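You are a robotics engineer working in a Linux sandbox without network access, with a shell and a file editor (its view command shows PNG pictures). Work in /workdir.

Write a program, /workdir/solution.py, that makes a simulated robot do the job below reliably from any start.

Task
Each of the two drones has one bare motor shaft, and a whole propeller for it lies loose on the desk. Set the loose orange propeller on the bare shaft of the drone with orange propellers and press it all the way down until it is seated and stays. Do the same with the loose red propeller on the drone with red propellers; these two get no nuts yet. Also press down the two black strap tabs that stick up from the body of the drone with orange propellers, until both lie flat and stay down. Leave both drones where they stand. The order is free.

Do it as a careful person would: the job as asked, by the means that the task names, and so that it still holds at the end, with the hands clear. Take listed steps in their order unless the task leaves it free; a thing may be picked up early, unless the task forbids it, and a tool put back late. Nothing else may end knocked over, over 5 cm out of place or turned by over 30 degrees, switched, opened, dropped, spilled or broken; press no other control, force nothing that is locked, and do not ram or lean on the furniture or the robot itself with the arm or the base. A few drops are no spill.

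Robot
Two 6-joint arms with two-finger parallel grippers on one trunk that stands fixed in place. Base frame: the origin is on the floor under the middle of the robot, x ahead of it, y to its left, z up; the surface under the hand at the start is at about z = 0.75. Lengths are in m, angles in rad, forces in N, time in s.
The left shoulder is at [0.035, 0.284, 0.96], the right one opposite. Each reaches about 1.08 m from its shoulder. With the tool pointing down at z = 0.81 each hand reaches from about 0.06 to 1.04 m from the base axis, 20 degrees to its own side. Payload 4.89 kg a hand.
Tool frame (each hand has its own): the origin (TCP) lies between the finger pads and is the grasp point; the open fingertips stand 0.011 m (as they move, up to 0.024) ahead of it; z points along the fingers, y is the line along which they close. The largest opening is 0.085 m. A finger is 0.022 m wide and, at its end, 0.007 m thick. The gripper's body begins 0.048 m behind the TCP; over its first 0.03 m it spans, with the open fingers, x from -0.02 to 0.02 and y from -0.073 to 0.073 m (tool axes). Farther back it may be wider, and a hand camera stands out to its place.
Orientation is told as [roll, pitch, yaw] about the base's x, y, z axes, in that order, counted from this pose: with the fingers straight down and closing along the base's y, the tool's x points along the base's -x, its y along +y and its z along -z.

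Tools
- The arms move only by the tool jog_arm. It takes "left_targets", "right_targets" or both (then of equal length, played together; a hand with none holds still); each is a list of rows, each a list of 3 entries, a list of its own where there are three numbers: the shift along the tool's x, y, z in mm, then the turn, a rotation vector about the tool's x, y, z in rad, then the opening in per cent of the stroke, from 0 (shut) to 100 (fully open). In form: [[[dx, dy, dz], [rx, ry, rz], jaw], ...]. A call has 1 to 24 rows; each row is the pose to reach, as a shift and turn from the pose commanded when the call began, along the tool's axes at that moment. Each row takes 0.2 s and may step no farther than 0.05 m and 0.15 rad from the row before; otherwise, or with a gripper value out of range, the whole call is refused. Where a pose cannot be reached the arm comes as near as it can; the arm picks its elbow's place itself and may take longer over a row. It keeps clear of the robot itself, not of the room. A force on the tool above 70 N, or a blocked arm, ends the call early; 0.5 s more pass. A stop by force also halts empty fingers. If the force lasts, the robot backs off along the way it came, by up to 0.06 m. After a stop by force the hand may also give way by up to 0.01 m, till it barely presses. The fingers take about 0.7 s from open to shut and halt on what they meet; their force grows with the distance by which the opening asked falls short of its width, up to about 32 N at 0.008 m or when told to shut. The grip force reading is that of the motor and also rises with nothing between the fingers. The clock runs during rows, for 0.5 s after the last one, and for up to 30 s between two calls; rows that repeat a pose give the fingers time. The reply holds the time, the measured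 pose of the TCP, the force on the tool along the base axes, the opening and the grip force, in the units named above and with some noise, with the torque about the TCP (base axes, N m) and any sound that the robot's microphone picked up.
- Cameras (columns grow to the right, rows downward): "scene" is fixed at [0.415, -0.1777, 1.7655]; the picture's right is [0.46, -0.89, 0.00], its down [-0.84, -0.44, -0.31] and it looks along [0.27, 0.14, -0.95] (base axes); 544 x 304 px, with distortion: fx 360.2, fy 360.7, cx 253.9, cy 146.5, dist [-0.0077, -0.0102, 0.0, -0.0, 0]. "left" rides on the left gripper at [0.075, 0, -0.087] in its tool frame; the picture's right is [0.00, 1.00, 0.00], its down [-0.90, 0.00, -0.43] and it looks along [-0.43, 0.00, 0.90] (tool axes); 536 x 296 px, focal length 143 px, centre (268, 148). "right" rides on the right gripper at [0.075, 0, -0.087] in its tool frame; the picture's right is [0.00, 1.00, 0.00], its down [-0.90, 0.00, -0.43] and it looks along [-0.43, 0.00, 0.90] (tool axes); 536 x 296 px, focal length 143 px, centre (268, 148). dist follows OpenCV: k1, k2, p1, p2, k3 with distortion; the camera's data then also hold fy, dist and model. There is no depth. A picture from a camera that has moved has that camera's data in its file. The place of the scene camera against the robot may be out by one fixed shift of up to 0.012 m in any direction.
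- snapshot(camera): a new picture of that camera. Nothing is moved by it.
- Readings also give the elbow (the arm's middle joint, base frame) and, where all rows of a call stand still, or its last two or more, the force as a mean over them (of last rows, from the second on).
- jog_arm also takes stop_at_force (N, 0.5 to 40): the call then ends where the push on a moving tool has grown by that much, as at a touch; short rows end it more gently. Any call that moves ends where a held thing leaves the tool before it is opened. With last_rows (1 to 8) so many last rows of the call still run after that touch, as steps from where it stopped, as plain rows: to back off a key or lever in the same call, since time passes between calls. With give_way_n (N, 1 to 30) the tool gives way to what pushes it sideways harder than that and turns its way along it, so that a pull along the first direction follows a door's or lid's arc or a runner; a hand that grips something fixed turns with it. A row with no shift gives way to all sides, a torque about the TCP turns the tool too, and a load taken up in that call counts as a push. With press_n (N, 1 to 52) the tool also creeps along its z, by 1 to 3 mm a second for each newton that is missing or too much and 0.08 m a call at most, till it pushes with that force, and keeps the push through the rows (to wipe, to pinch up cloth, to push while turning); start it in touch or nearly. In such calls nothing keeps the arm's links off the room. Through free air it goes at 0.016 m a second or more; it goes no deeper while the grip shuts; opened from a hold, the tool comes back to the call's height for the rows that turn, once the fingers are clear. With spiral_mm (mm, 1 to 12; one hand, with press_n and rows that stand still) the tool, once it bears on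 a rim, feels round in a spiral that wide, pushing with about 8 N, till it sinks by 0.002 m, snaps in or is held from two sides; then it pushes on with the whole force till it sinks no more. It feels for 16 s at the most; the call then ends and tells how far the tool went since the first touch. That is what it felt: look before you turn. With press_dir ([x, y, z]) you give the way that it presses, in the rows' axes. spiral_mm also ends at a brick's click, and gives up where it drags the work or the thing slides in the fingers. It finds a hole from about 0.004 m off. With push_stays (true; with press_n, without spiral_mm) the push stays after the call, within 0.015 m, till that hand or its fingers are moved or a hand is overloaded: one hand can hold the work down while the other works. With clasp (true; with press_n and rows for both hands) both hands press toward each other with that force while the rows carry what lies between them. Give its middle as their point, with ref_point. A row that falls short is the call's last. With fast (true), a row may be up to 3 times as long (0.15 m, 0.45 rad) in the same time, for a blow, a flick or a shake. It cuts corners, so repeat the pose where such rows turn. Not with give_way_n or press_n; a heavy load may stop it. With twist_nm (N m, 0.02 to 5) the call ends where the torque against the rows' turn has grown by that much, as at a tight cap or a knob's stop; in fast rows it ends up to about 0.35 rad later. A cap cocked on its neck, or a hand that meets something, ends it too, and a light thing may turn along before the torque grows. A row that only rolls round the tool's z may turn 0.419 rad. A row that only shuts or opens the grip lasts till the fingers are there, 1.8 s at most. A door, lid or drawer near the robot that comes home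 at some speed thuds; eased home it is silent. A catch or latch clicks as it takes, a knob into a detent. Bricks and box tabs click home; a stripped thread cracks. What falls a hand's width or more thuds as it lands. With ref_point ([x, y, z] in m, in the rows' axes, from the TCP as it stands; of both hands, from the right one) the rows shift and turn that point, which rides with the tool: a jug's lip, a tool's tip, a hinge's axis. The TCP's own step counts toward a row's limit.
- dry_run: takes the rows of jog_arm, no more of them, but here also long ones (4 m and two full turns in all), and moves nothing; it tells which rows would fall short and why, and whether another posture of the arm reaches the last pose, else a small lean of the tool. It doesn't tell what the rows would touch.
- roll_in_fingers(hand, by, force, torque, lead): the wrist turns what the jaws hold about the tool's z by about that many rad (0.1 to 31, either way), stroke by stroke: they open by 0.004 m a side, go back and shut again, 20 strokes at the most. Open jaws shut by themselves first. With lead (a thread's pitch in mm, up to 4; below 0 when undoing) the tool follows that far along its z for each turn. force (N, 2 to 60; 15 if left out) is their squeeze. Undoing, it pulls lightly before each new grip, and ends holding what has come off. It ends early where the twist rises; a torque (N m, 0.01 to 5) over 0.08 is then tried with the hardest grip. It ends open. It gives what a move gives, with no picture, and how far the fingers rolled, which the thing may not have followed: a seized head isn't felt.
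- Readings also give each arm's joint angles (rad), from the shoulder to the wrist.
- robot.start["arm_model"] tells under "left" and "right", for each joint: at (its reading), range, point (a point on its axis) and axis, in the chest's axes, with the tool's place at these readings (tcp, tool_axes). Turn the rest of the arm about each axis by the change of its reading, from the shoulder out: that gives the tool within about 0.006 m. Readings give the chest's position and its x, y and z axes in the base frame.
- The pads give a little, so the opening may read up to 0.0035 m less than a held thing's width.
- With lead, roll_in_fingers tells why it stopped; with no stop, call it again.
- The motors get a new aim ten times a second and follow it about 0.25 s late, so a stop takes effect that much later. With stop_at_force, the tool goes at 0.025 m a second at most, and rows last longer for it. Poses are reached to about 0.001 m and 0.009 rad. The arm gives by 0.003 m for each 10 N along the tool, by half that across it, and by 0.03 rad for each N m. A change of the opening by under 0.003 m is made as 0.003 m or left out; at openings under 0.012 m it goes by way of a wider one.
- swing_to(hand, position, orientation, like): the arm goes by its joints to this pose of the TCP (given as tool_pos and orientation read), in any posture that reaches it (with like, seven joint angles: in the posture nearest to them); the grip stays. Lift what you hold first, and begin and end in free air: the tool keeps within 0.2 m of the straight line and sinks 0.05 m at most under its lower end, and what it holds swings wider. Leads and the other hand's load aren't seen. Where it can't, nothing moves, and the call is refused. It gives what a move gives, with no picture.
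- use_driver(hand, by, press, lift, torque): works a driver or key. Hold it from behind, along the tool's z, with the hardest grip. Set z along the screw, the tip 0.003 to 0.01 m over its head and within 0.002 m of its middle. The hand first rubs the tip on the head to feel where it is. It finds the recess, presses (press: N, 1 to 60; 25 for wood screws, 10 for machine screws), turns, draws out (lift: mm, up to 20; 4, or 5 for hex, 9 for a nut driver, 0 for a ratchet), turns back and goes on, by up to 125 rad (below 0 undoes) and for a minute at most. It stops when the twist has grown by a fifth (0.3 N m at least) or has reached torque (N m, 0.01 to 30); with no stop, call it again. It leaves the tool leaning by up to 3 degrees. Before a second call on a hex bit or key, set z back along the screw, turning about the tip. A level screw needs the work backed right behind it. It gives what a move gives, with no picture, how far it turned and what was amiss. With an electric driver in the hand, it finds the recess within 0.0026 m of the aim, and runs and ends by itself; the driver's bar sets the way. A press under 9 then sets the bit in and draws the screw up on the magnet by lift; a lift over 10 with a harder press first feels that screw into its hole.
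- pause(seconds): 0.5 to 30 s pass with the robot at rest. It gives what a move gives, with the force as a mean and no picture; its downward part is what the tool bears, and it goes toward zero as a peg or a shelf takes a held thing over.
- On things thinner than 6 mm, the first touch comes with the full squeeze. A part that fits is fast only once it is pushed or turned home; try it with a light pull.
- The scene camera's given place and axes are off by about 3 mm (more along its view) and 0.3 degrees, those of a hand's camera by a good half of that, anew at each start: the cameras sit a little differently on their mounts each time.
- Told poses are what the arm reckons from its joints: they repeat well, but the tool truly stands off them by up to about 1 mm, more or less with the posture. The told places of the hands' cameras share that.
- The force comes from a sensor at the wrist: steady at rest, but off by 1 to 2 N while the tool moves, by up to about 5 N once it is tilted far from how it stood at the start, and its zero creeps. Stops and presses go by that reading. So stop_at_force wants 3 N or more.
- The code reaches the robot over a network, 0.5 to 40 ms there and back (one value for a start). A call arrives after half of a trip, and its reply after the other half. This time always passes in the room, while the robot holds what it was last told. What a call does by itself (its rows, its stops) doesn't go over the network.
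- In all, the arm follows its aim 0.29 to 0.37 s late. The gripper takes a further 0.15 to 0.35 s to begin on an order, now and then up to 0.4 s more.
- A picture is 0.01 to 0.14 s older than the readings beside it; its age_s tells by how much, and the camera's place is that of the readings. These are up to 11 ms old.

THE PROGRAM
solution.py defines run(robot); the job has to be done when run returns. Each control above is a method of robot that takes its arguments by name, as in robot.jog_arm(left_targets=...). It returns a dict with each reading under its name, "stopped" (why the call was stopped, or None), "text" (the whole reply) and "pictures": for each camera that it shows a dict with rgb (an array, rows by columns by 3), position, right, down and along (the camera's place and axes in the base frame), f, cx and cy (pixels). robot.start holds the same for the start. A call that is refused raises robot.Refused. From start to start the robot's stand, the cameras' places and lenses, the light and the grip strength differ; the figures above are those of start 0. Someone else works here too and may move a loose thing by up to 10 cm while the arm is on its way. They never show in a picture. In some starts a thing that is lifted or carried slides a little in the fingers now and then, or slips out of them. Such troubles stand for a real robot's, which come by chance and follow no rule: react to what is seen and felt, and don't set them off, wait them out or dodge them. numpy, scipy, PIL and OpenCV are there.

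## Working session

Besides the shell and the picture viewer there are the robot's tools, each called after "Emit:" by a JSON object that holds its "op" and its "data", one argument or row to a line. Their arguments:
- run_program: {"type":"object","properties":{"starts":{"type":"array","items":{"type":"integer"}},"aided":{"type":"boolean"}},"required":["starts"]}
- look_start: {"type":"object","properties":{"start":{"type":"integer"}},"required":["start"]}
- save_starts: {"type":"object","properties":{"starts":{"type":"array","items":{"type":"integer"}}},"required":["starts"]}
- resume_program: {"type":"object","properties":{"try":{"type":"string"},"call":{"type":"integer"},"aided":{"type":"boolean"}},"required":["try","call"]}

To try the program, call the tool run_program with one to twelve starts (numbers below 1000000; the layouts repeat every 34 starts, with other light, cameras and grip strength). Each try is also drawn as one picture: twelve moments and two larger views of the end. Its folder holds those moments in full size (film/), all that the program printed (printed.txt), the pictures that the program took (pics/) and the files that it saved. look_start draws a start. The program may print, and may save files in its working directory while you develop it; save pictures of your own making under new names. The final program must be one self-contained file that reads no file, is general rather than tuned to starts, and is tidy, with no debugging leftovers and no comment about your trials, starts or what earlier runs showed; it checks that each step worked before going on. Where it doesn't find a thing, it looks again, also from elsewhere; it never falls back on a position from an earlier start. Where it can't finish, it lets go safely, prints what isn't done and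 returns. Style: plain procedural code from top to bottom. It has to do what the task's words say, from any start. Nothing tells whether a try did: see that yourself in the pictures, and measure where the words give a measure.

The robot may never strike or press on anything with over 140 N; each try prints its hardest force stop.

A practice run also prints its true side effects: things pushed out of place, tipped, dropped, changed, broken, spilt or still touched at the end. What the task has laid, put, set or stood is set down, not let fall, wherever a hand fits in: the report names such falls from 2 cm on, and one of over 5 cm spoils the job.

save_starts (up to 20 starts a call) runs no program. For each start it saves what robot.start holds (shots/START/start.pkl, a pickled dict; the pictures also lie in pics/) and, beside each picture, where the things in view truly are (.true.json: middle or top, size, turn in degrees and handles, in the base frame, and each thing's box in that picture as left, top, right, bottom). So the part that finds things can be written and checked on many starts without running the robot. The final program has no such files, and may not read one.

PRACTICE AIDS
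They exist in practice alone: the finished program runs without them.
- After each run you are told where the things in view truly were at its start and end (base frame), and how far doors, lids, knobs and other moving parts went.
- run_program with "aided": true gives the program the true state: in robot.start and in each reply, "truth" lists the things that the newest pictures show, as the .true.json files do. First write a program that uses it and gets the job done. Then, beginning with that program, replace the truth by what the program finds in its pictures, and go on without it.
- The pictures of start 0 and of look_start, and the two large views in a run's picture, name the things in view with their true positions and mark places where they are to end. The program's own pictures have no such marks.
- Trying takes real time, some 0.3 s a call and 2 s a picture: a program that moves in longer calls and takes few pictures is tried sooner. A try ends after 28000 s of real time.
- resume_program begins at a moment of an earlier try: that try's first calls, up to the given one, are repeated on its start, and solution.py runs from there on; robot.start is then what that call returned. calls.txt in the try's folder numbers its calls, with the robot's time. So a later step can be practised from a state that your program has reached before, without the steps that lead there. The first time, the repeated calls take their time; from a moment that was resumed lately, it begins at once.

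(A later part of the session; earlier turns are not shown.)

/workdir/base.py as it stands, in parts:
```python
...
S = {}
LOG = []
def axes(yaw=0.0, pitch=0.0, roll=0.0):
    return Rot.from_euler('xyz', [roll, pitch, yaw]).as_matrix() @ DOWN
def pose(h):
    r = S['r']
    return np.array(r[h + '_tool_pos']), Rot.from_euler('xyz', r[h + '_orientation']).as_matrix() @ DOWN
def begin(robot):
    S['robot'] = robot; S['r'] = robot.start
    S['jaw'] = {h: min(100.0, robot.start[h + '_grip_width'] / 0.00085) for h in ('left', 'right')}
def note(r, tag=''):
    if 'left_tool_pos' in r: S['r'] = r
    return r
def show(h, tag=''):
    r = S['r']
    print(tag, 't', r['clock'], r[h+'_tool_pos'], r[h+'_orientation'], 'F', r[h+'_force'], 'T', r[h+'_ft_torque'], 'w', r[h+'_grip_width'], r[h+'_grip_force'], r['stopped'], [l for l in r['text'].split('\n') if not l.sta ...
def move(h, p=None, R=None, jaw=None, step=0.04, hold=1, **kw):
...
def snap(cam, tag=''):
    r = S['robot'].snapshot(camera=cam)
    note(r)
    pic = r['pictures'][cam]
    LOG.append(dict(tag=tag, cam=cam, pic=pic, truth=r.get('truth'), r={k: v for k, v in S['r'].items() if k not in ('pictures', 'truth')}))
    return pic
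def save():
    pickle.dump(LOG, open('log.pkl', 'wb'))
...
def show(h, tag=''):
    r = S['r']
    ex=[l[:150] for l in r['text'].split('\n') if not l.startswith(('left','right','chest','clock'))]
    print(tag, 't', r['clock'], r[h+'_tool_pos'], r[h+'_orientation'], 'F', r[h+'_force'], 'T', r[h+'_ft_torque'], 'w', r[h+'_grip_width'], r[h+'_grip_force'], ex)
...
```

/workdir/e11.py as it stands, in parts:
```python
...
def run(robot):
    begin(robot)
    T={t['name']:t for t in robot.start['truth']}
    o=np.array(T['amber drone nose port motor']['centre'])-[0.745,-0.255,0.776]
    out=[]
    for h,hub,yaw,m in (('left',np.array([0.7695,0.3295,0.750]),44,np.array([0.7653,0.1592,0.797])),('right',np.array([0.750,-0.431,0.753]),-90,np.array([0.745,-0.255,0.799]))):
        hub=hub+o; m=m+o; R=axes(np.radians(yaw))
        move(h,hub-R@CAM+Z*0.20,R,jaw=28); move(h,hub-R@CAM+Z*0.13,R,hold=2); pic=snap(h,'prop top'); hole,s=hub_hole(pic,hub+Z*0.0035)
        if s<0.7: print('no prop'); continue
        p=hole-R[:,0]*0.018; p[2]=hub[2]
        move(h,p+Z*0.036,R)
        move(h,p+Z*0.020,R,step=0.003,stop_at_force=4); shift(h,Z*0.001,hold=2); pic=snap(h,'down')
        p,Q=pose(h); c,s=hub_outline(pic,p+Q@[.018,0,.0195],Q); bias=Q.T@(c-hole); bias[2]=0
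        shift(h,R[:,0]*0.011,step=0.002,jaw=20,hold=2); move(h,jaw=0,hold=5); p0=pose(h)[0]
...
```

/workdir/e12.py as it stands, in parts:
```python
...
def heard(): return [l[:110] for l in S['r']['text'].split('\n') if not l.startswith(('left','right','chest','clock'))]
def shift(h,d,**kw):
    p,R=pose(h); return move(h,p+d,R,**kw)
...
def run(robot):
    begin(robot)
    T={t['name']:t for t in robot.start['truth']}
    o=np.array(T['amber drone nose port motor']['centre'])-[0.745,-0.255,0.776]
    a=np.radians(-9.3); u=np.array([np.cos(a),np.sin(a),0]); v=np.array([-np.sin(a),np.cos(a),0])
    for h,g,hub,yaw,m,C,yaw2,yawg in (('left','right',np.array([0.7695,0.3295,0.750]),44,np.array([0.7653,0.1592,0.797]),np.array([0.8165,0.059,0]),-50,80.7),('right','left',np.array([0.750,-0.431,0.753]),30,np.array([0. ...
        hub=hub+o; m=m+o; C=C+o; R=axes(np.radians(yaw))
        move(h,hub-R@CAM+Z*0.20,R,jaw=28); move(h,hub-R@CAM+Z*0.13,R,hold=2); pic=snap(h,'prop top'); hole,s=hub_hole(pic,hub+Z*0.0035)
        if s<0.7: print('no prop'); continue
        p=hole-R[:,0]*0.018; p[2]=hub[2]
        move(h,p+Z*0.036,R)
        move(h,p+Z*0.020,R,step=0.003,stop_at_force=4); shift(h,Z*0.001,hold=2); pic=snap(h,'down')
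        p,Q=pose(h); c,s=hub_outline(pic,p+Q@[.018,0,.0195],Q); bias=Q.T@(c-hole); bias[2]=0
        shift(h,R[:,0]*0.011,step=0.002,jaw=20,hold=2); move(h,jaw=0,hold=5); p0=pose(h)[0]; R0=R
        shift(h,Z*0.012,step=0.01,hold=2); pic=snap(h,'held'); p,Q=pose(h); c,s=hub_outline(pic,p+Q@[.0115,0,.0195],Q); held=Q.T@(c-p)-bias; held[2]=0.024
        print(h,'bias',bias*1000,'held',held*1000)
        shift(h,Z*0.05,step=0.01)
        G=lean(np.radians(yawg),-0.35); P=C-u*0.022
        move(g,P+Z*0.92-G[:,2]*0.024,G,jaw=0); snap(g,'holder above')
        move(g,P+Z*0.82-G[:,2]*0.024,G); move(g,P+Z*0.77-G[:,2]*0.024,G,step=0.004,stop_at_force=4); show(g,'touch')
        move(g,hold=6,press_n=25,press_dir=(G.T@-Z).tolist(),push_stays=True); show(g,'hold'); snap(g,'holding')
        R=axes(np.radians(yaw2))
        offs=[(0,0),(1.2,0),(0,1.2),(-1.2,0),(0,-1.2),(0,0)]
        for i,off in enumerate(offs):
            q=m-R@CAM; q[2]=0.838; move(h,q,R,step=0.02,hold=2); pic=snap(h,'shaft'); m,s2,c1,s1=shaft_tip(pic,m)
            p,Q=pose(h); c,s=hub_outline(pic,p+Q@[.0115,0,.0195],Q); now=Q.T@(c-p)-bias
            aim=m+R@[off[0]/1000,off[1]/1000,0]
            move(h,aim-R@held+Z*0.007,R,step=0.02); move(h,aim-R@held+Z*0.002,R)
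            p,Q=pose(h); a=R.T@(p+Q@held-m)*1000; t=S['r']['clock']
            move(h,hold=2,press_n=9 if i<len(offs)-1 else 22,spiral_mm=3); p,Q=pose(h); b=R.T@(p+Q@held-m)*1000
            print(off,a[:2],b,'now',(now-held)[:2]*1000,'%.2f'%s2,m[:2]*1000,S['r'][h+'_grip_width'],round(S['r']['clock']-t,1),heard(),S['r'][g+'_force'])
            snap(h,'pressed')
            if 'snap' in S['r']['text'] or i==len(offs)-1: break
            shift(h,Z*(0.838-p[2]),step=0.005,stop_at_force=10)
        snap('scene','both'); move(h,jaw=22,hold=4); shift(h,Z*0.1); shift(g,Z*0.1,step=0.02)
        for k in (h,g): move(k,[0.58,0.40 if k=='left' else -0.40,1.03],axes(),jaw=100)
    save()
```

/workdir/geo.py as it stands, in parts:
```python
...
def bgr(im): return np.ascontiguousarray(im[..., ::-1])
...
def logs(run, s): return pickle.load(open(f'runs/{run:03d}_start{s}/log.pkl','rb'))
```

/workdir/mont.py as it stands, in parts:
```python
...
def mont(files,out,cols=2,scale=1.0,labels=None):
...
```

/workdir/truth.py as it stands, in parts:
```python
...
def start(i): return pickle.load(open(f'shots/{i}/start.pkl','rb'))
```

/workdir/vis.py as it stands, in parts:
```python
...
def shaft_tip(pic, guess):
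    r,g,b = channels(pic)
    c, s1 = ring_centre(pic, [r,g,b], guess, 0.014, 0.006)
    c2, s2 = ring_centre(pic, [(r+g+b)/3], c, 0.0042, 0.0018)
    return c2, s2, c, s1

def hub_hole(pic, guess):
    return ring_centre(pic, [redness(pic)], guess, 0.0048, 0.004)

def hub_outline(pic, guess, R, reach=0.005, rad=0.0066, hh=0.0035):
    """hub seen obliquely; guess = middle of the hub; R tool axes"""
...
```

View /workdir/view/a.png

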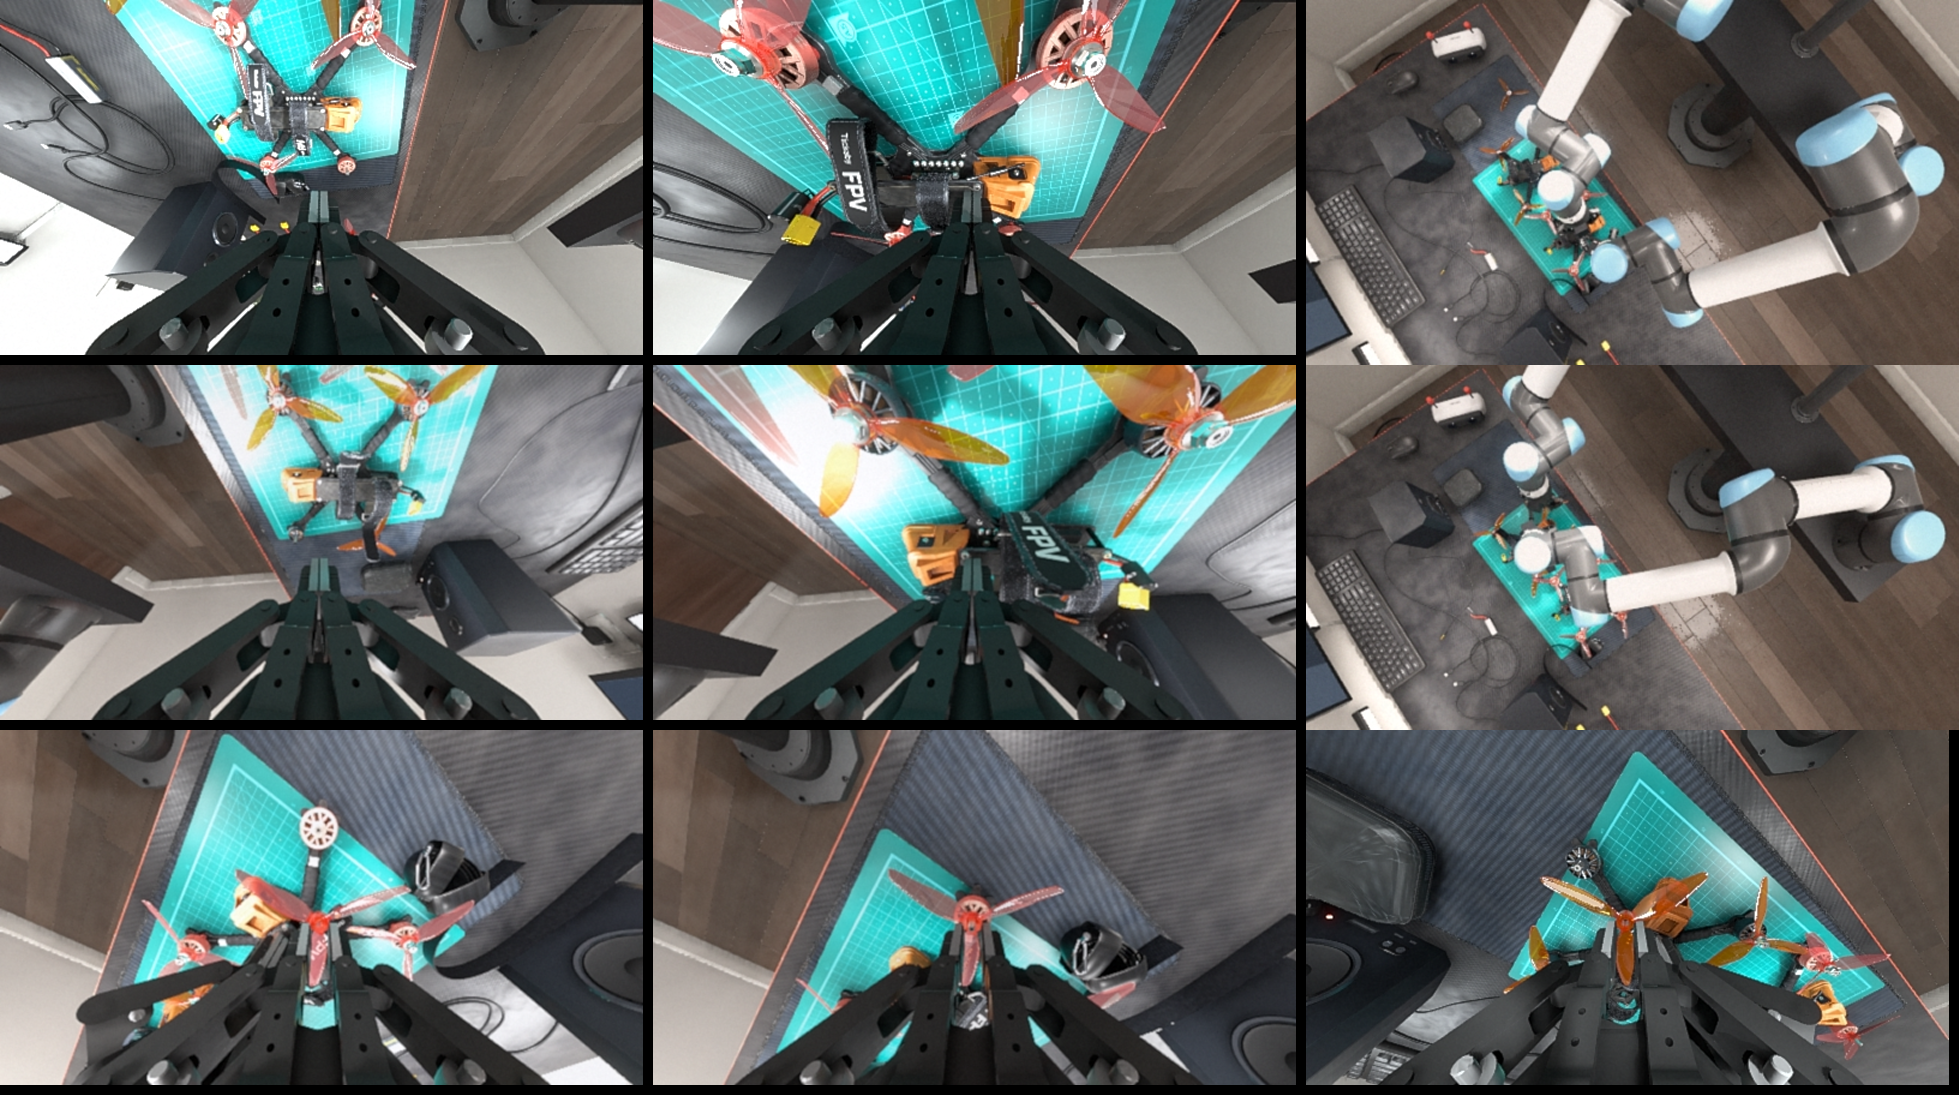

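```bash
cd /workdir && python - <<'E'
s=open('e12.py').read()
s=s.replace("np.array([0.8165,0.059,0]),-50,80.7)","np.array([0.8165,0.062,0]),44,80.7)").replace("np.array([0.8253,-0.176,0]),40,-99.3)","np.array([0.8253,-0.176,0]),-62,-99.3)")
s=s.replace("hub,yaw,m,C,yaw2,yawg in","hub,yaw,m,C,yaw2,yawg in").replace("np.array([0.750,-0.431,0.753]),30,","np.array([0.750,-0.431,0.753]),-90,")
s=s.replace("press_n=9 if i<len(offs)-1 else 22","press_n=9")
s=s.replace("""            if 'snap' in S['r']['text'] or i==len(offs)-1: break
            shift(h,Z*(0.838-p[2]),step=0.005,stop_at_force=10)
""","""            if i==len(offs)-1: break
            shift(h,Z*(0.838-p[2]),step=0.003,stop_at_force=22)
            if S['r']['stopped']: print('pull',heard(),S['r'][h+'_force']); break
""")
s=s.replace("l[:110]","l[:75].replace('tool went since the first touch','')").replace("show(g,'touch')","").replace("show(g,'hold');","print(pose(g)[0]*1000);")
open('e12.py','w').write(s)
E
cat base.py vis.py e12.py > solution.py
```

```text
(no output)
```

Emit:
{"op": "run_program", "data": {
  "starts": [4,5],
  "aided": true
}}

```text
start 4: the program ran to its end; ended at 226 s after 130 calls; force stops 0; side effects: none; picture: runs/015_start4/film.png
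truly, at the start (base frame, m): amber drone nose port motor middle [0.745, -0.255, 0.776], turned to -0.0 degrees (shut 0.0, open 360.0); red drone nose starboard motor middle [0.765, 0.159, 0.776], turned to 0.0 degrees (shut 0.0, open 360.0); amber drone nose strap tab middle [0.839, -0.125, 0.808], turned to 70.0 degrees (shut 0.0, open 70.0); amber drone tail strap tab middle [0.864, -0.251, 0.817], turned to 70.0 degrees (shut 0.0, open 70.0); amber nose port propeller middle [0.75, -0.446, 0.757], turned -90.0 degrees; amber drone nose battery strap middle [0.831, -0.18, 0.797], slid to -0.0 (shut -0.003, open 0.003); amber tail port propeller middle [0.868, -0.271, 0.788], turned -90.0 degrees; amber drone tail port motor middle [0.877, -0.278, 0.776], turned to -0.0 degrees (shut 0.0, open 360.0); amber drone tail battery strap middle [0.873, -0.196, 0.797], slid to -0.0 (shut -0.003, open 0.003); amber-propeller drone middle [0.825, -0.176, 0.777], turned -99.0 degrees; red drone nose strap tab middle [0.827, 0.097, 0.796], turned to -0.0 degrees (shut 0.0, open 70.0); red nose starboard propeller middle [0.763, 0.321, 0.754], turned -90.0 degrees; red nose port propeller middle [0.74, -0.031, 0.786], turned -89.0 degrees; red drone nose battery strap middle [0.822, 0.072, 0.79], slid to -0.0 (shut -0.003, open 0.003); red drone nose port motor middle [0.736, -0.019, 0.775], turned to 0.3 degrees (shut 0.0, open 360.0); padded pouch middle [0.92, -0.427, 0.77]
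truly, at the end (base frame, m): amber drone nose port motor middle [0.742, -0.25, 0.776], turned to -113.0 degrees (shut 0.0, open 360.0); red drone nose starboard motor middle [0.768, 0.157, 0.776], turned to 30.0 degrees (shut 0.0, open 360.0); amber drone nose strap tab middle [0.847, -0.128, 0.808], turned to 70.0 degrees (shut 0.0, open 70.0); amber drone tail strap tab middle [0.861, -0.256, 0.817], turned to 70.0 degrees (shut 0.0, open 70.0); amber nose port propeller middle [0.756, -0.272, 0.781], turned -54.0 degrees; red nose starboard propeller middle [0.76, 0.149, 0.786], turned -95.0 degrees; amber tail port propeller middle [0.863, -0.276, 0.788], turned -95.0 degrees; amber drone nose battery strap middle [0.834, -0.182, 0.797], slid to -0.0 (shut -0.003, open 0.003); drone video goggles middle [0.793, -0.642, 0.801], turned -20.0 degrees; amber-propeller drone middle [0.829, -0.178, 0.777], turned -104.0 degrees; amber drone tail battery strap middle [0.874, -0.202, 0.797], slid to -0.0 (shut -0.003, open 0.003); padded pouch middle [0.921, -0.428, 0.77]; desk pad middle [0.827, -0.148, 0.751], turned -89.0 degrees
truly, parts that move: amber drone nose port motor turns from 0 (shut) to 360 (open) degrees: -0 at the start, -117.9 to 56.3 on the way, -113 at the end; red drone nose starboard motor turns from 0 (shut) to 360 (open) degrees: 0 at the start, -2.8 to 30 on the way, 30 at the end; amber drone nose strap tab turns from 0 (shut) to 70 (open) degrees: 70 at the start, 70 to 70 on the way, 70 at the end; amber drone tail strap tab turns from 0 (shut) to 70 (open) degrees: 70 at the start, 70 to 70 on the way, 70 at the end; amber drone nose battery strap slides from -3 (shut) to 3 (open) mm: -0 at the start, -0 to -0 on the way, -0 at the end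; amber drone tail port motor turns from 0 (shut) to 360 (open) degrees: -0 at the start, -0 to -0 on the way, 0 at the end; amber drone tail battery strap slides from -3 (shut) to 3 (open) mm: -0 at the start, -0 to -0 on the way, -0 at the end; red drone nose strap tab turns from 0 (shut) to 70 (open) degrees: -0 at the start, -0 to -0 on the way, -0 at the end
36] now [-0.27 -0.11] 0.97 [768.92 157.71] 0.0132 5.9 ['the left : [-0.0029, -0.0023, -0.0142]', 'heard: snap', 'stopped in row 3 (left hand): it sank and bears again, or is held from two '] [0.3, -0.4, 25.3]
(-1.2, 0) [-1.12 -0.03] [ 0.03  0.43 16.05] now [-0.35 -0.26] 0.92 [765.5  156.29] 0.0132 7.5 ['the left : [-0.0027, -0.0001, -0.0141]', 'heard: snap', 'stopped in row 3 (left hand): it sank and bears again, or is held from two '] [-0.1, -0.5, 25.8]
(0, -1.2) [ 0.18 -1.73] [-0.18  0.07 15.92] now [-0.39 -0.06] 0.96 [765.48 156.47] 0.0132 4.7 ['the left : [-0.001, 0.0008, -0.0141]', 'heard: snap', 'stopped in row 3 (left hand): it sank and bears again, or is held from two '] [0.5, -0.7, 25.1]
(0, 0) [-0.25 -0.69] [-0.55 -0.21 16.06] now [-0.23 -0.38] 0.94 [766.12 156.51] 0.0132 2.6 ['the left : [0.0006, 0.0004, -0.0007]', 'heard: snap', 'stopped in row 3 (left hand): it sank and bears again, or is held from two '] [0.7, -0.2, 25.3]
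right bias [-0.22  0.1   0.  ] held [12.89 -1.26 24.  ]
[ 805.2 -164.4  813.2]
(0, 0) [ 0.38 -0.37] [ 0.93 -0.16 15.22] now [-0.06 -0.57] 0.99 [ 745.42 -255.38] 0.0136 2.9 ['the right : [0.0004, 0.0, -0.0015]', 'heard: snap', 'stopped in row 3 (right hand): it sank and bears again, or is held from two'] [-4.6, 1.9, 24.1]
(1.2, 0) [1.27 0.09] [ 0.61  0.04 15.11] now [-0.06 -0.57] 0.95 [ 744.84 -254.87] 0.0136 5.7 ['the right : [0.0004, -0.0009, -0.0142]', 'heard: snap', 'stopped in row 3 (right hand): it sank and bears again, or is held from two'] [-2.6, 0.7, 25.7]
(0, 1.2) [-0.34  0.44] [-0.34  0.87 15.19] now [ 0.04 -0.52] 0.97 [ 744.24 -254.49] 0.0136 2.6 ['the right : [0.0003, 0.0, -0.0008]', 'heard: snap', 'stopped in row 3 (right hand): it sank and bears again, or is held from two'] [-1.2, 0.4, 25.2]
(-1.2, 0) [-1.25 -0.06] [ 1.88 -0.74 14.89] now [-0.09 -0.28] 0.97 [ 744.6  -254.33] 0.0136 7.6 ['the right : [-0.0025, 0.002, -0.0143]', 'heard: snap', 'stopped in row 3 (right hand): it sank and bears again, or is held from two'] [-0.9, 0.6, 25.4]
(0, -1.2) [-0.53 -0.56] [-0.29  0.88 15.18] now [ 0.04 -0.52] 0.95 [ 742.89 -253.31] 0.0136 3.9 ['the right : [0.0012, 0.0002, -0.0142]', 'heard: snap', 'stopped in row 3 (right hand): it sank and bears again, or is held from two'] [-1.0, 0.3, 25.3]
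(0, 0) [-0.26 -0.21] [-4.47 -1.47 15.38] now [-0.08 -0.65] 0.95 [ 743.36 -253.69] 0.0136 8.6 ['the right : [0.0002, -0.0043, -0.0142]', 'stopped in row 3 (right hand): it sank and bears again, or is held from two'] [-1.2, 1.4, 25.5]

start 5: the program ran to its end; ended at 264 s after 130 calls; force stops 0; side effects: wound strap was pushed out of place; picture: runs/015_start5/film.png
truly, at the start (base frame, m): amber drone nose port motor middle [0.695, -0.155, 0.776], turned to -0.0 degrees (shut 0.0, open 360.0); red drone nose starboard motor middle [0.715, 0.259, 0.776], turned to 0.0 degrees (shut 0.0, open 360.0); amber drone nose strap tab middle [0.789, -0.025, 0.808], turned to 70.0 degrees (shut 0.0, open 70.0); amber drone tail strap tab middle [0.814, -0.151, 0.817], turned to 70.0 degrees (shut 0.0, open 70.0); amber tail port propeller middle [0.818, -0.171, 0.788], turned -90.0 degrees; amber nose port propeller middle [0.7, -0.346, 0.757], turned -90.0 degrees; amber drone nose battery strap middle [0.781, -0.08, 0.797], slid to -0.0 (shut -0.003, open 0.003); amber drone tail port motor middle [0.827, -0.178, 0.776], turned to -0.0 degrees (shut 0.0, open 360.0); amber drone tail battery strap middle [0.823, -0.096, 0.797], slid to -0.0 (shut -0.003, open 0.003); amber-propeller drone middle [0.775, -0.076, 0.777], turned -99.0 degrees; amber drone power socket middle [0.871, -0.099, 0.805], turned to 32.0 degrees (shut -15.0, open 45.0); red drone nose strap tab middle [0.777, 0.197, 0.796], turned to -0.0 degrees (shut 0.0, open 70.0); amber drone power wires middle [0.86, -0.091, 0.787], turned to -0.0 degrees (shut -10.0, open 10.0); padded pouch middle [0.87, -0.327, 0.77]; red drone nose battery strap middle [0.772, 0.172,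 0.79], slid to -0.0 (shut -0.003, open 0.003); red nose starboard propeller middle [0.713, 0.421, 0.754], turned -90.0 degrees
truly, at the end (base frame, m): amber drone nose port motor middle [0.691, -0.151, 0.776], turned to 36.9 degrees (shut 0.0, open 360.0); red drone nose starboard motor middle [0.71, 0.255, 0.776], turned to -133.4 degrees (shut 0.0, open 360.0); amber drone nose strap tab middle [0.798, -0.03, 0.808], turned to 70.0 degrees (shut 0.0, open 70.0); amber drone tail strap tab middle [0.81, -0.158, 0.817], turned to 70.0 degrees (shut 0.0, open 70.0); red nose starboard propeller middle [0.679, 0.276, 0.758], turned -131.0 degrees; drone video goggles middle [0.743, -0.542, 0.801], turned -20.0 degrees; tied strap bundle middle [0.798, 0.306, 0.77], turned -28.0 degrees; red drone nose strap tab middle [0.777, 0.199, 0.796], turned to -0.0 degrees (shut 0.0, open 70.0); amber nose port propeller middle [0.662, -0.162, 0.759], turned -49.0 degrees; red drone nose battery strap middle [0.775, 0.173, 0.79], slid to -0.0 (shut -0.003, open 0.003); red tail starboard propeller middle [0.839, 0.256, 0.786], turned -80.0 degrees; padded pouch middle [0.871, -0.328, 0.77]; red drone tail starboard motor middle [0.844, 0.244, 0.776], turned to 5.0 degrees (shut 0.0, open 360.0); red-propeller drone middle [0.77, 0.16, 0.777], turned -94.0 degrees; amber tail port propeller middle [0.812, -0.178, 0.788], turned -96.0 degrees; amber drone tail port motor middle [0.821, -0.186, 0.776], turned to -0.0 degrees (shut 0.0, open 360.0)
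truly, parts that move: amber drone nose port motor turns from 0 (shut) to 360 (open) degrees: -0 at the start, -101.9 to 114.3 on the way, 36.9 at the end; red drone nose starboard motor turns from 0 (shut) to 360 (open) degrees: 0 at the start, -157.7 to 0 on the way, -133.4 at the end; amber drone nose strap tab turns from 0 (shut) to 70 (open) degrees: 70 at the start, 70 to 70 on the way, 70 at the end; amber drone tail strap tab turns from 0 (shut) to 70 (open) degrees: 70 at the start, 70 to 70 on the way, 70 at the end; amber drone nose battery strap slides from -3 (shut) to 3 (open) mm: -0 at the start, -0 to -0 on the way, -0 at the end; amber drone tail port motor turns from 0 (shut) to 360 (open) degrees: -0 at the start, -0 to -0 on the way, -0 at the end; amber drone tail battery strap slides from -3 (shut) to 3 (open) mm: -0 at the start, -0 to -0 on the way, -0 at the end; amber drone power socket turns from -15 (shut) to 45 (open) degrees: 32 at the start, 32 to 32.1 on the way, 32.1 at the end
-0.42] [-4.79 -1.68  9.34] now [-0.   -0.08] 0.95 [717.72 260.27] 0.0125 9.2 ['the left : [0.0057, 0.0026, -0.0073]', 'stopped in row 3 (left hand): it sank and bears again, or is held from two '] [-1.6, -1.7, 25.5]
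(0, 1.2) [0.13 1.87] [-0.75 -4.13  6.52] now [ 0.47 -0.16] 0.89 [713.03 258.22] 0.002 10.3 ['the left : [0.0042, -0.0029, -0.0047]', 'stopped in row 3 (left hand): it sank and bears again, or is held from two '] [-2.8, 2.7, 24.4]
(-1.2, 0) [-1.53  0.01] [-2.1   2.67  4.46] now [ 5.72 -0.79] 0.91 [710.1  259.04] 0.002 3.7 ['the left : [-0.0021, 0.0022, -0.006]', 'stopped in row 3 (left hand): it sank and bears again, or is held from two '] [-1.9, 0.8, 24.7]
(0, -1.2) [-1.28 -1.4 ] [-1.81 -3.57  4.74] now [ 5.38 -0.46] 0.92 [709.19 258.13] 0.002 2.9 ['the left : [0.0015, -0.0005, -0.0077]', 'stopped in row 3 (left hand): it sank and bears again, or is held from two '] [-1.2, 0.4, 24.7]
(0, 0) [-0.56  0.21] [-1.86  4.01  7.52] now [ 5.38 -0.47] 0.93 [708.48 257.67] 0.002 6.9 ['the left : [-0.0007, 0.0026, -0.0063]', 'stopped in row 3 (left hand): it sank and bears again, or is held from two '] [-0.9, -1.6, 25.1]
right bias [1.32 0.02 0.  ] held [ 9.34 -1.35 24.  ]
[755.1 -65.  813.2]
(0, 0) [-0.09  0.04] [ 3.98 -1.41 14.56] now [0.52 0.28] 0.90 [ 695.6  -156.93] 0.0135 9.9 ['the right : [-0.0032, 0.0031, -0.0142]', 'heard: snap', 'stopped in row 3 (right hand): it sank and bears again, or is held from two'] [-0.8, 0.6, 23.9]
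(1.2, 0) [ 1.34 -0.24] [ 3.67 -1.29 14.54] now [-0.16 -0.21] 0.84 [ 692.64 -154.42] 0.0135 6.4 ['the right : [-0.0026, 0.0014, -0.0141]', 'heard: snap', 'stopped in row 3 (right hand): it sank and bears again, or is held from two'] [-1.0, 0.4, 24.2]
(0, 1.2) [0.85 1.13] [ 1.96 -0.63 14.41] now [-0.11 -0.19] 0.80 [ 690.   -152.33] 0.0135 6.4 ['the right : [-0.0031, 0.0004, -0.0141]', 'heard: snap', 'stopped in row 3 (right hand): it sank and bears again, or is held from two'] [-1.1, 0.9, 24.4]
(-1.2, 0) [-1.73  0.11] [-3.74 -4.73 10.39] now [ 0.02 -0.31] 0.85 [ 688.33 -151.16] 0.0127 15.1 ['the right : [-0.0026, -0.0041, -0.01]', 'stopped in row 3 (right hand): it sank and bears again, or is held from two'] [-0.4, 1.6, 25.6]
(0, -1.2) [ 0.24 -1.31] [3.93 6.51 2.03] now [-0.43  0.28] 0.79 [ 683.16 -145.31] 0.002 12.0 ['the right : [0.0048, 0.0068, -0.0018]'] [-1.9, -1.2, 24.6]
(0, 0) [-0.41 -0.85] [ 0.11 -1.6   1.72] now [ 8.49 -1.06] 0.90 [ 682.89 -146.82] 0.002 17.4 ['the right : [-0.0016, -0.0008, -0.004]'] [-0.7, 0.6, 24.5]
```

```bash
cd /workdir && cat > t2.py <<'E'
from geo import *; from mont import mont
from scipy.spatial.transform import Rotation as Rot
DOWN=np.diag([-1.,1,-1]); np.set_printoptions(precision=1,suppress=True)
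ims=[];labs=[]
for s in range(1,9):
    L=logs(9,s)
    for e in L:
        if e['tag'] in('held','carried','near'):
            h=e['cam']; n='amber nose port propeller' if h=='right' else 'red nose starboard propeller'
            t=[t for t in e['truth'] if t['name']==n]
            R=Rot.from_euler('xyz',e['r'][h+'_orientation']).as_matrix()@DOWN; p=np.array(e['r'][h+'_tool_pos'])
            if t: t=t[0]; print(s,h,e['tag'],R.T@(np.array(t['centre'])-p)*1000,t.get('tilt'),t.get('yaw'),round(np.degrees(e['r'][h+'_orientation'][2]),1),t.get('foot_top_z'),p[2],e['r'][h+'_grip_width'])
            if s in(1,2,5) and e['tag']!='near': ims.append(bgr(e['pic']['rgb'][115:205,198:338])); labs.append(f"{s} {e['tag']}")
mont(ims,'view/a.png',4,3.4,labs)
E
python t2.py
```

```text
1 right held [ 18.5 -14.3  20.6] 1 -88.0 29.9 [0.767, 0.777] 0.7925 0.0136
1 right carried [ 17.4 -14.4  20.2] 2 -113.0 0.3 [0.807, 0.821] 0.8342 0.0133
1 right near [ 17.5 -14.8  19.6] 2 -114.0 -0.2 [0.798, 0.813] 0.8256 0.0133
1 left held [22.  -0.6 21.3] 0 -96.0 44.2 [0.764, 0.773] 0.7893 0.0136
1 left carried [21.6  0.2 20.5] 3 -143.0 -0.3 [0.807, 0.823] 0.8355 0.0133
1 left near [22.3 -0.3 20.3] 3 -143.0 0.2 [0.797, 0.813] 0.8253 0.0133
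2 right held [ 17.4 -14.3  20.6] 1 -86.0 29.6 [0.767, 0.778] 0.7937 0.0137
2 right carried [ 17.8 -14.   20.7] 0 -115.0 0.3 [0.809, 0.819] 0.8347 0.0137
2 right near [ 17.8 -14.1  21.1] 1 -116.0 -0.3 [0.799, 0.81] 0.8251 0.0137
2 left held [22.4  0.3 21.6] 1 -99.0 44.1 [0.763, 0.774] 0.7895 0.0133
2 left carried [22.3  0.5 21.1] 1 -143.0 -0.1 [0.809, 0.818] 0.8352 0.0133
2 left near [22.5 -0.2 21.3] 1 -143.0 -0.1 [0.799, 0.809] 0.8251 0.0133
3 right held [ 18.6 -13.7  20.1] 1 -88.0 29.8 [0.768, 0.778] 0.7932 0.0136
3 right carried [ 18.8 -13.6  20.7] 0 -117.0 0.2 [0.809, 0.819] 0.8347 0.0136
3 right near [ 19.  -13.6  20.9] 0 -118.0 -0.3 [0.8, 0.809] 0.8249 0.0136
3 left held [22.1 -0.3 20.3] 1 -95.0 44.4 [0.764, 0.773] 0.7893 0.0136
3 left carried [21.7  0.2 20.1] 0 -140.0 0.0 [0.809, 0.818] 0.8341 0.0136
3 left near [21.7 -0.2 20.2] 0 -140.0 0.0 [0.801, 0.809] 0.8252 0.0136
4 right held [ 18.6 -13.4  20.4] 0 -88.0 29.9 [0.768, 0.776] 0.7924 0.0136
4 right carried [ 19.1 -13.6  20.3] 0 -117.0 0.2 [0.809, 0.818] 0.8343 0.0136
4 right near [ 19.1 -13.7  20.4] 0 -118.0 -0.3 [0.8, 0.809] 0.8254 0.0136
4 left held [21.4 -0.  21.5] 1 -96.0 44.0 [0.763, 0.773] 0.7896 0.0136
4 left carried [22.4  0.5 21. ] 1 -141.0 -0.1 [0.809, 0.818] 0.8349 0.0136
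4 left near [22.1 -0.2 21.1] 1 -141.0 -0.1 [0.799, 0.808] 0.8251 0.0136
5 right held [ 19.  -14.   20.8] 1 -88.0 29.8 [0.767, 0.776] 0.7929 0.0135
5 right carried [ 18.5 -14.6  20.9] 0 -117.0 0.2 [0.808, 0.817] 0.8339 0.0135
5 right near [ 18.8 -14.2  20.8] 0 -118.0 -0.3 [0.8, 0.809] 0.8257 0.0135
5 left held [23.4 -0.6 20.8] 0 -96.0 44.1 [0.766, 0.774] 0.7908 0.0135
5 left carried [23.4 -0.8 20.8] 0 -140.0 0.1 [0.81, 0.819] 0.8348 0.0135
5 left near [23.2 -0.8 20.3] 0 -140.0 0.1 [0.799, 0.808] 0.8243 0.0135
6 right held [ 17.8 -12.5  21.3] 0 -86.0 30.0 [0.768, 0.776] 0.7932 0.0136
6 right carried [ 17.7 -12.8  21.7] 0 -116.0 0.1 [0.81, 0.819] 0.8358 0.0136
6 right near [ 18.7 -12.9  21.1] 0 -116.0 -0.3 [0.799, 0.808] 0.8249 0.0136
6 left held [23.  -0.8 21.2] 0 -97.0 44.1 [0.764, 0.773] 0.7902 0.0136
6 left carried [22.6 -1.1 22. ] 0 -141.0 -0.2 [0.809, 0.817] 0.835 0.0136
6 left near [22.1 -1.6 21.1] 0 -140.0 0.3 [0.799, 0.808] 0.8252 0.0136
7 right held [ 18.6 -13.5  22.2] 1 -88.0 29.9 [0.767, 0.777] 0.7942 0.0135
7 right carried [ 19.  -13.5  21.6] 0 -117.0 0.2 [0.808, 0.817] 0.8347 0.0135
7 right near [ 18.3 -13.6  21.4] 0 -117.0 -0.3 [0.799, 0.808] 0.8253 0.0135
7 left held [23.3 -0.3 21.8] 1 -99.0 44.1 [0.764, 0.775] 0.7907 0.0133
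7 left carried [23.  -0.5 21.7] 1 -143.0 0.0 [0.808, 0.819] 0.8347 0.0135
7 left near [22.8  0.  21.1] 1 -143.0 0.1 [0.798, 0.809] 0.8251 0.0135
8 right held [ 18.2 -13.7  20.7] 0 -88.0 29.9 [0.769, 0.777] 0.7937 0.0135
8 right carried [ 19.  -13.9  20.8] 0 -117.0 0.2 [0.81, 0.819] 0.8349 0.0135
8 right near [ 19.3 -14.   20.2] 0 -118.0 -0.3 [0.801, 0.809] 0.8251 0.0135
8 left held [21.6 -0.1 20.6] 0 -96.0 44.0 [0.765, 0.774] 0.7897 0.0135
8 left carried [21.8 -0.6 20.2] 1 -140.0 0.1 [0.81, 0.819] 0.8353 0.0135
8 left near [21.6  0.1 20.7] 0 -140.0 -0.3 [0.8, 0.808] 0.8247 0.0135
```

View /workdir/view/a.png

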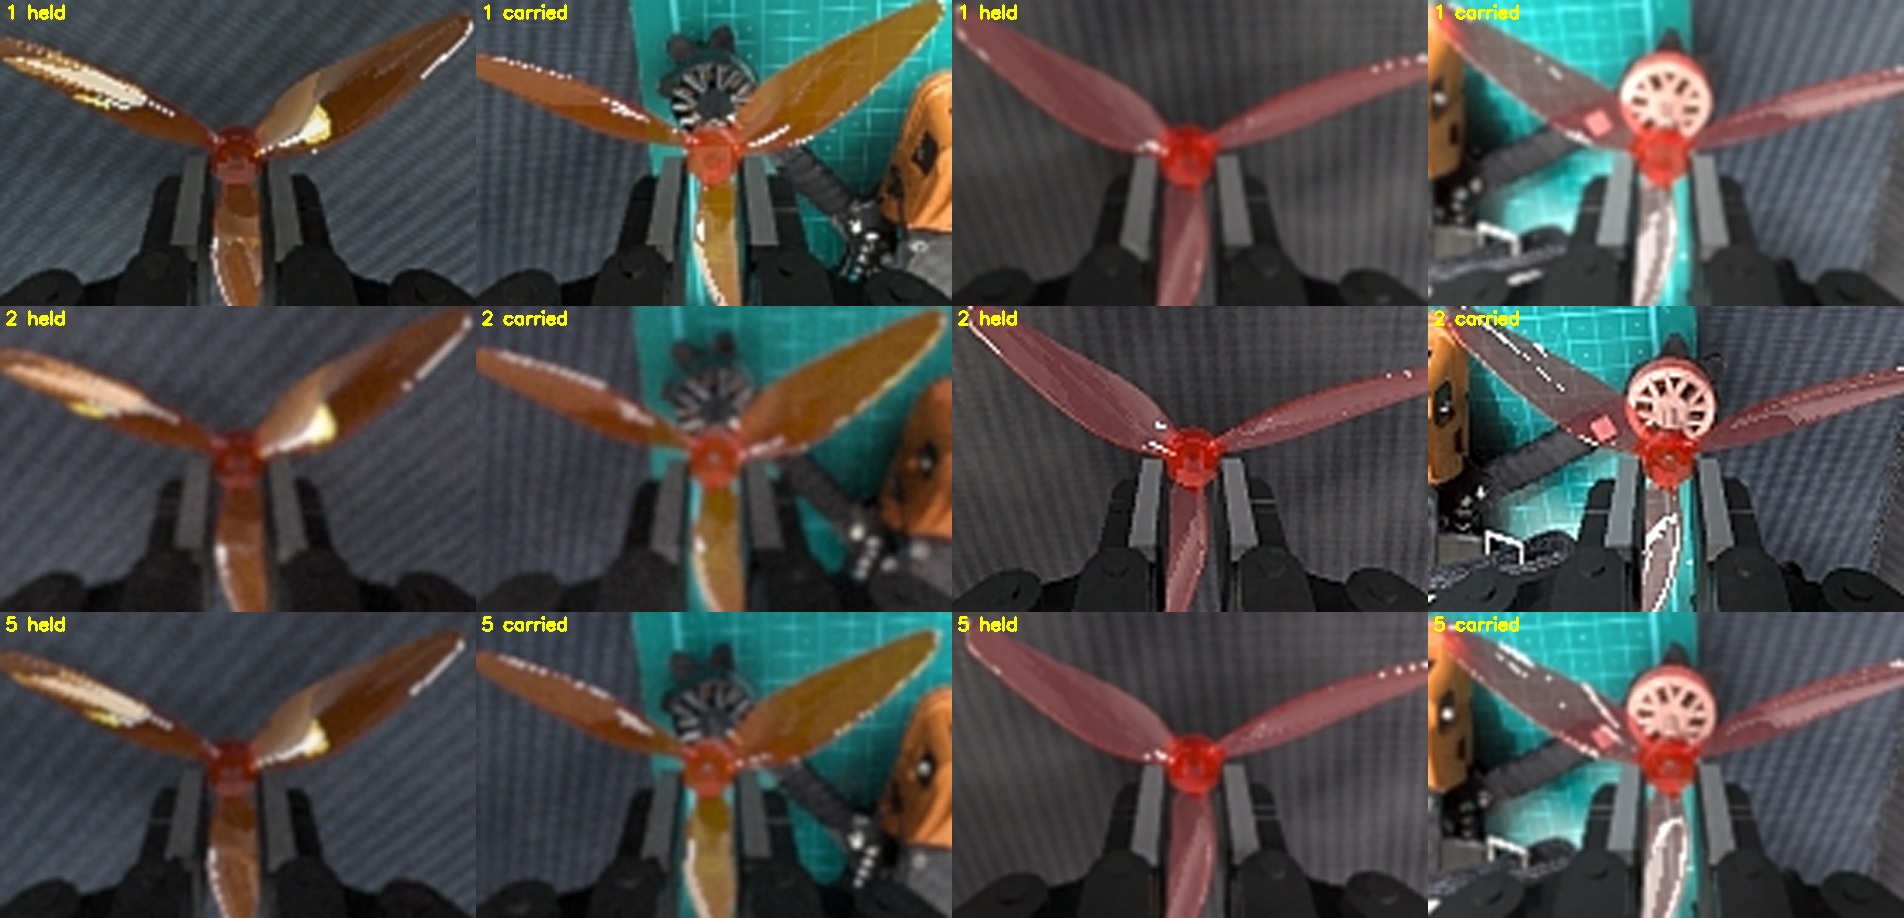

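```bash
cd /workdir && cat > e13.py <<'E'
Z=np.array([0,0,1.]); CAM=np.array([0.075,0,-0.087])
np.set_printoptions(precision=2,suppress=True)
def shift(h,d,**kw):
    p,R=pose(h); return move(h,p+d,R,**kw)
def nudge(h,d,turn=0,step=0.02,hold=0,jaw=None,**kw):
    if jaw is not None: S['jaw'][h]=jaw
    d=np.array(d,float); n=max(1,int(np.ceil(np.linalg.norm(d)/step)),int(np.ceil(abs(turn)/0.14)))
    return note(S['robot'].jog_arm(**{h+'_targets':[[(d*1000*min(i,n)/n).tolist(),[0,0,turn*min(i,n)/n],float(S['jaw'][h])] for i in range(1,n+hold+1)]},**kw))
def centre_over(h,target,held,R0):
    sh=np.array([0.035,0.284 if h=='left' else -0.284,0]); errs=[]
    cam=R0@(held-[0.0113,0,0])
    for k in range(4):
        seen=[]
        for i in range(3):
            if i: nudge(h,[0,0,0.0011*(1 if k%2==0 else -1)])
            p,Q=pose(h); seen.append(p+Q@[0.0113,0,0.024]+cam*[1,1,0])
        e=(target-np.mean(seen,0))[:2]; errs.append(np.linalg.norm(e)*1000)
        if errs[-1]<0.12 or k==3: break
        rad=(p-sh)*[1,1,0]; rad/=np.linalg.norm(rad)
        a,b=np.linalg.solve(np.c_[rad[:2],Q[:2,1]],e)
        nudge(h,Q.T@rad*a,b/0.0113)
    return -np.r_[e,0],np.array(errs)
def run(robot):
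    begin(robot)
    T={t['name']:t for t in robot.start['truth']}
    o=np.array(T['amber drone nose port motor']['centre'])-[0.745,-0.255,0.776]
    out=[]
    for h,hub,yaw,m,yaw2 in (('left',np.array([0.7695,0.3295,0.750]),44,np.array([0.7653,0.1592,0.797]),30),('right',np.array([0.750,-0.431,0.753]),30,np.array([0.745,-0.255,0.798]),-35)):
        hub=hub+o; m=m+o; R=axes(np.radians(yaw))
        move(h,hub-R@CAM+Z*0.20,R,jaw=28); move(h,hub-R@CAM+Z*0.135,R,hold=2); pic=snap(h,'prop top'); hole,s=hub_hole(pic,hub+Z*0.0035)
        if s<0.7: print('no prop'); continue
        p=hole-R[:,0]*0.018; p[2]=hub[2]
        move(h,p+Z*0.036,R)
        move(h,p+Z*0.020,R,step=0.003,stop_at_force=4); nudge(h,[0,0,-0.001],hold=1); pic=snap(h,'down')
        p,Q=pose(h); c,s=hub_outline(pic,p+Q@[.018,0,.0195],Q); bias=Q.T@(c-hole); bias[2]=0
        nudge(h,[0.011,0,0],step=0.002,jaw=20,hold=1); nudge(h,[0,0,0],jaw=0,hold=4); pic=snap(h,'shut1')
        p,Q=pose(h); c,s=hub_outline(pic,p+Q@[.0115,0,.0195],Q); held1=Q.T@(c-p)-bias; hole=p+Q@held1
        nudge(h,[0,0,0],jaw=20,hold=3); snap(h,'open1'); nudge(h,[-0.003,0,0],step=0.002); nudge(h,[0,0,-0.024]); nudge(h,[-0.0607,0,0],hold=1)
        pic=snap(h,'prop top2'); hole,s=hub_hole(pic,hole); nudge(h,[0.0607,0,0]); nudge(h,[0,0,0.024],step=0.01,hold=1); pic=snap(h,'down2')
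        p,Q=pose(h); c,s=hub_outline(pic,p+Q@[.0145,0,.0195],Q); bias2=Q.T@(c-hole); bias2[2]=0
        nudge(h,[0.003,0,0],step=0.001); nudge(h,[0,0,0],jaw=0,hold=4); pic=snap(h,'shut2'); p0,Q=pose(h); R0=R
        c,s=hub_outline(pic,p0+Q@[.0115,0,.0195],Q); held2=Q.T@(c-p0)-bias2; held=Q.T@(hole-p0)
        nudge(h,[0,0,-0.012],step=0.01,hold=1); snap(h,'held')
        print(h,'held',held1[:2]*1000,held2[:2]*1000,held[:2]*1000,S['r'][h+'_grip_width']); held[2]=0.024
        shift(h,Z*0.05,step=0.01); R=axes(np.radians(yaw2))
        offs=[(0,0)]+[(r*np.cos(a),r*np.sin(a)) for r,a0 in((0.5,0),(0.9,30)) for a in np.radians(a0+np.array([0,180,60,240,120,300]))]+[(0,0)]
        txt=''
        for off in offs:
            q=m-R@CAM; q[2]=0.841; move(h,q,R,step=0.02,hold=1); pic=snap(h,'shaft'); m,s2,c1,s1=shaft_tip(pic,m); Rv=pose(h)[1]
            aim=m+R@[off[0]/1000,off[1]/1000,0]
            move(h,aim-R@held+Z*0.014,R,step=0.02); move(h,aim-R@held+Z*0.0052,R)
            e,errs=centre_over(h,aim,held,Rv); a=R.T@(aim+e-m)*1000
            p,Q=pose(h); nudge(h,[0,0,p[2]-0.024-m[2]+0.0075],step=0.0012,stop_at_force=3); miss=bool(S['r']['stopped']); p,Q=pose(h)
            txt+=' (%.1f,%.1f)%s'%(a[0],a[1],'-' if miss else 'IN')
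            out.append(dict(h=h,a=a,miss=miss,m=m,errs=errs,z=p[2],held=held,held1=held1,held2=held2,i=len(LOG)-1))
            nudge(h,[0,0,p[2]-0.841],step=0.006)
        print(txt)
        move(h,p0+Z*0.06,R0,step=0.02); move(h,p0,R0,step=0.01); move(h,jaw=25,hold=4); move(h,p0+Z*0.2,R0)
    save(); pickle.dump(out,open('out.pkl','wb'))
E
cat base.py vis.py e13.py > solution.py
```

```text
(no output)
```

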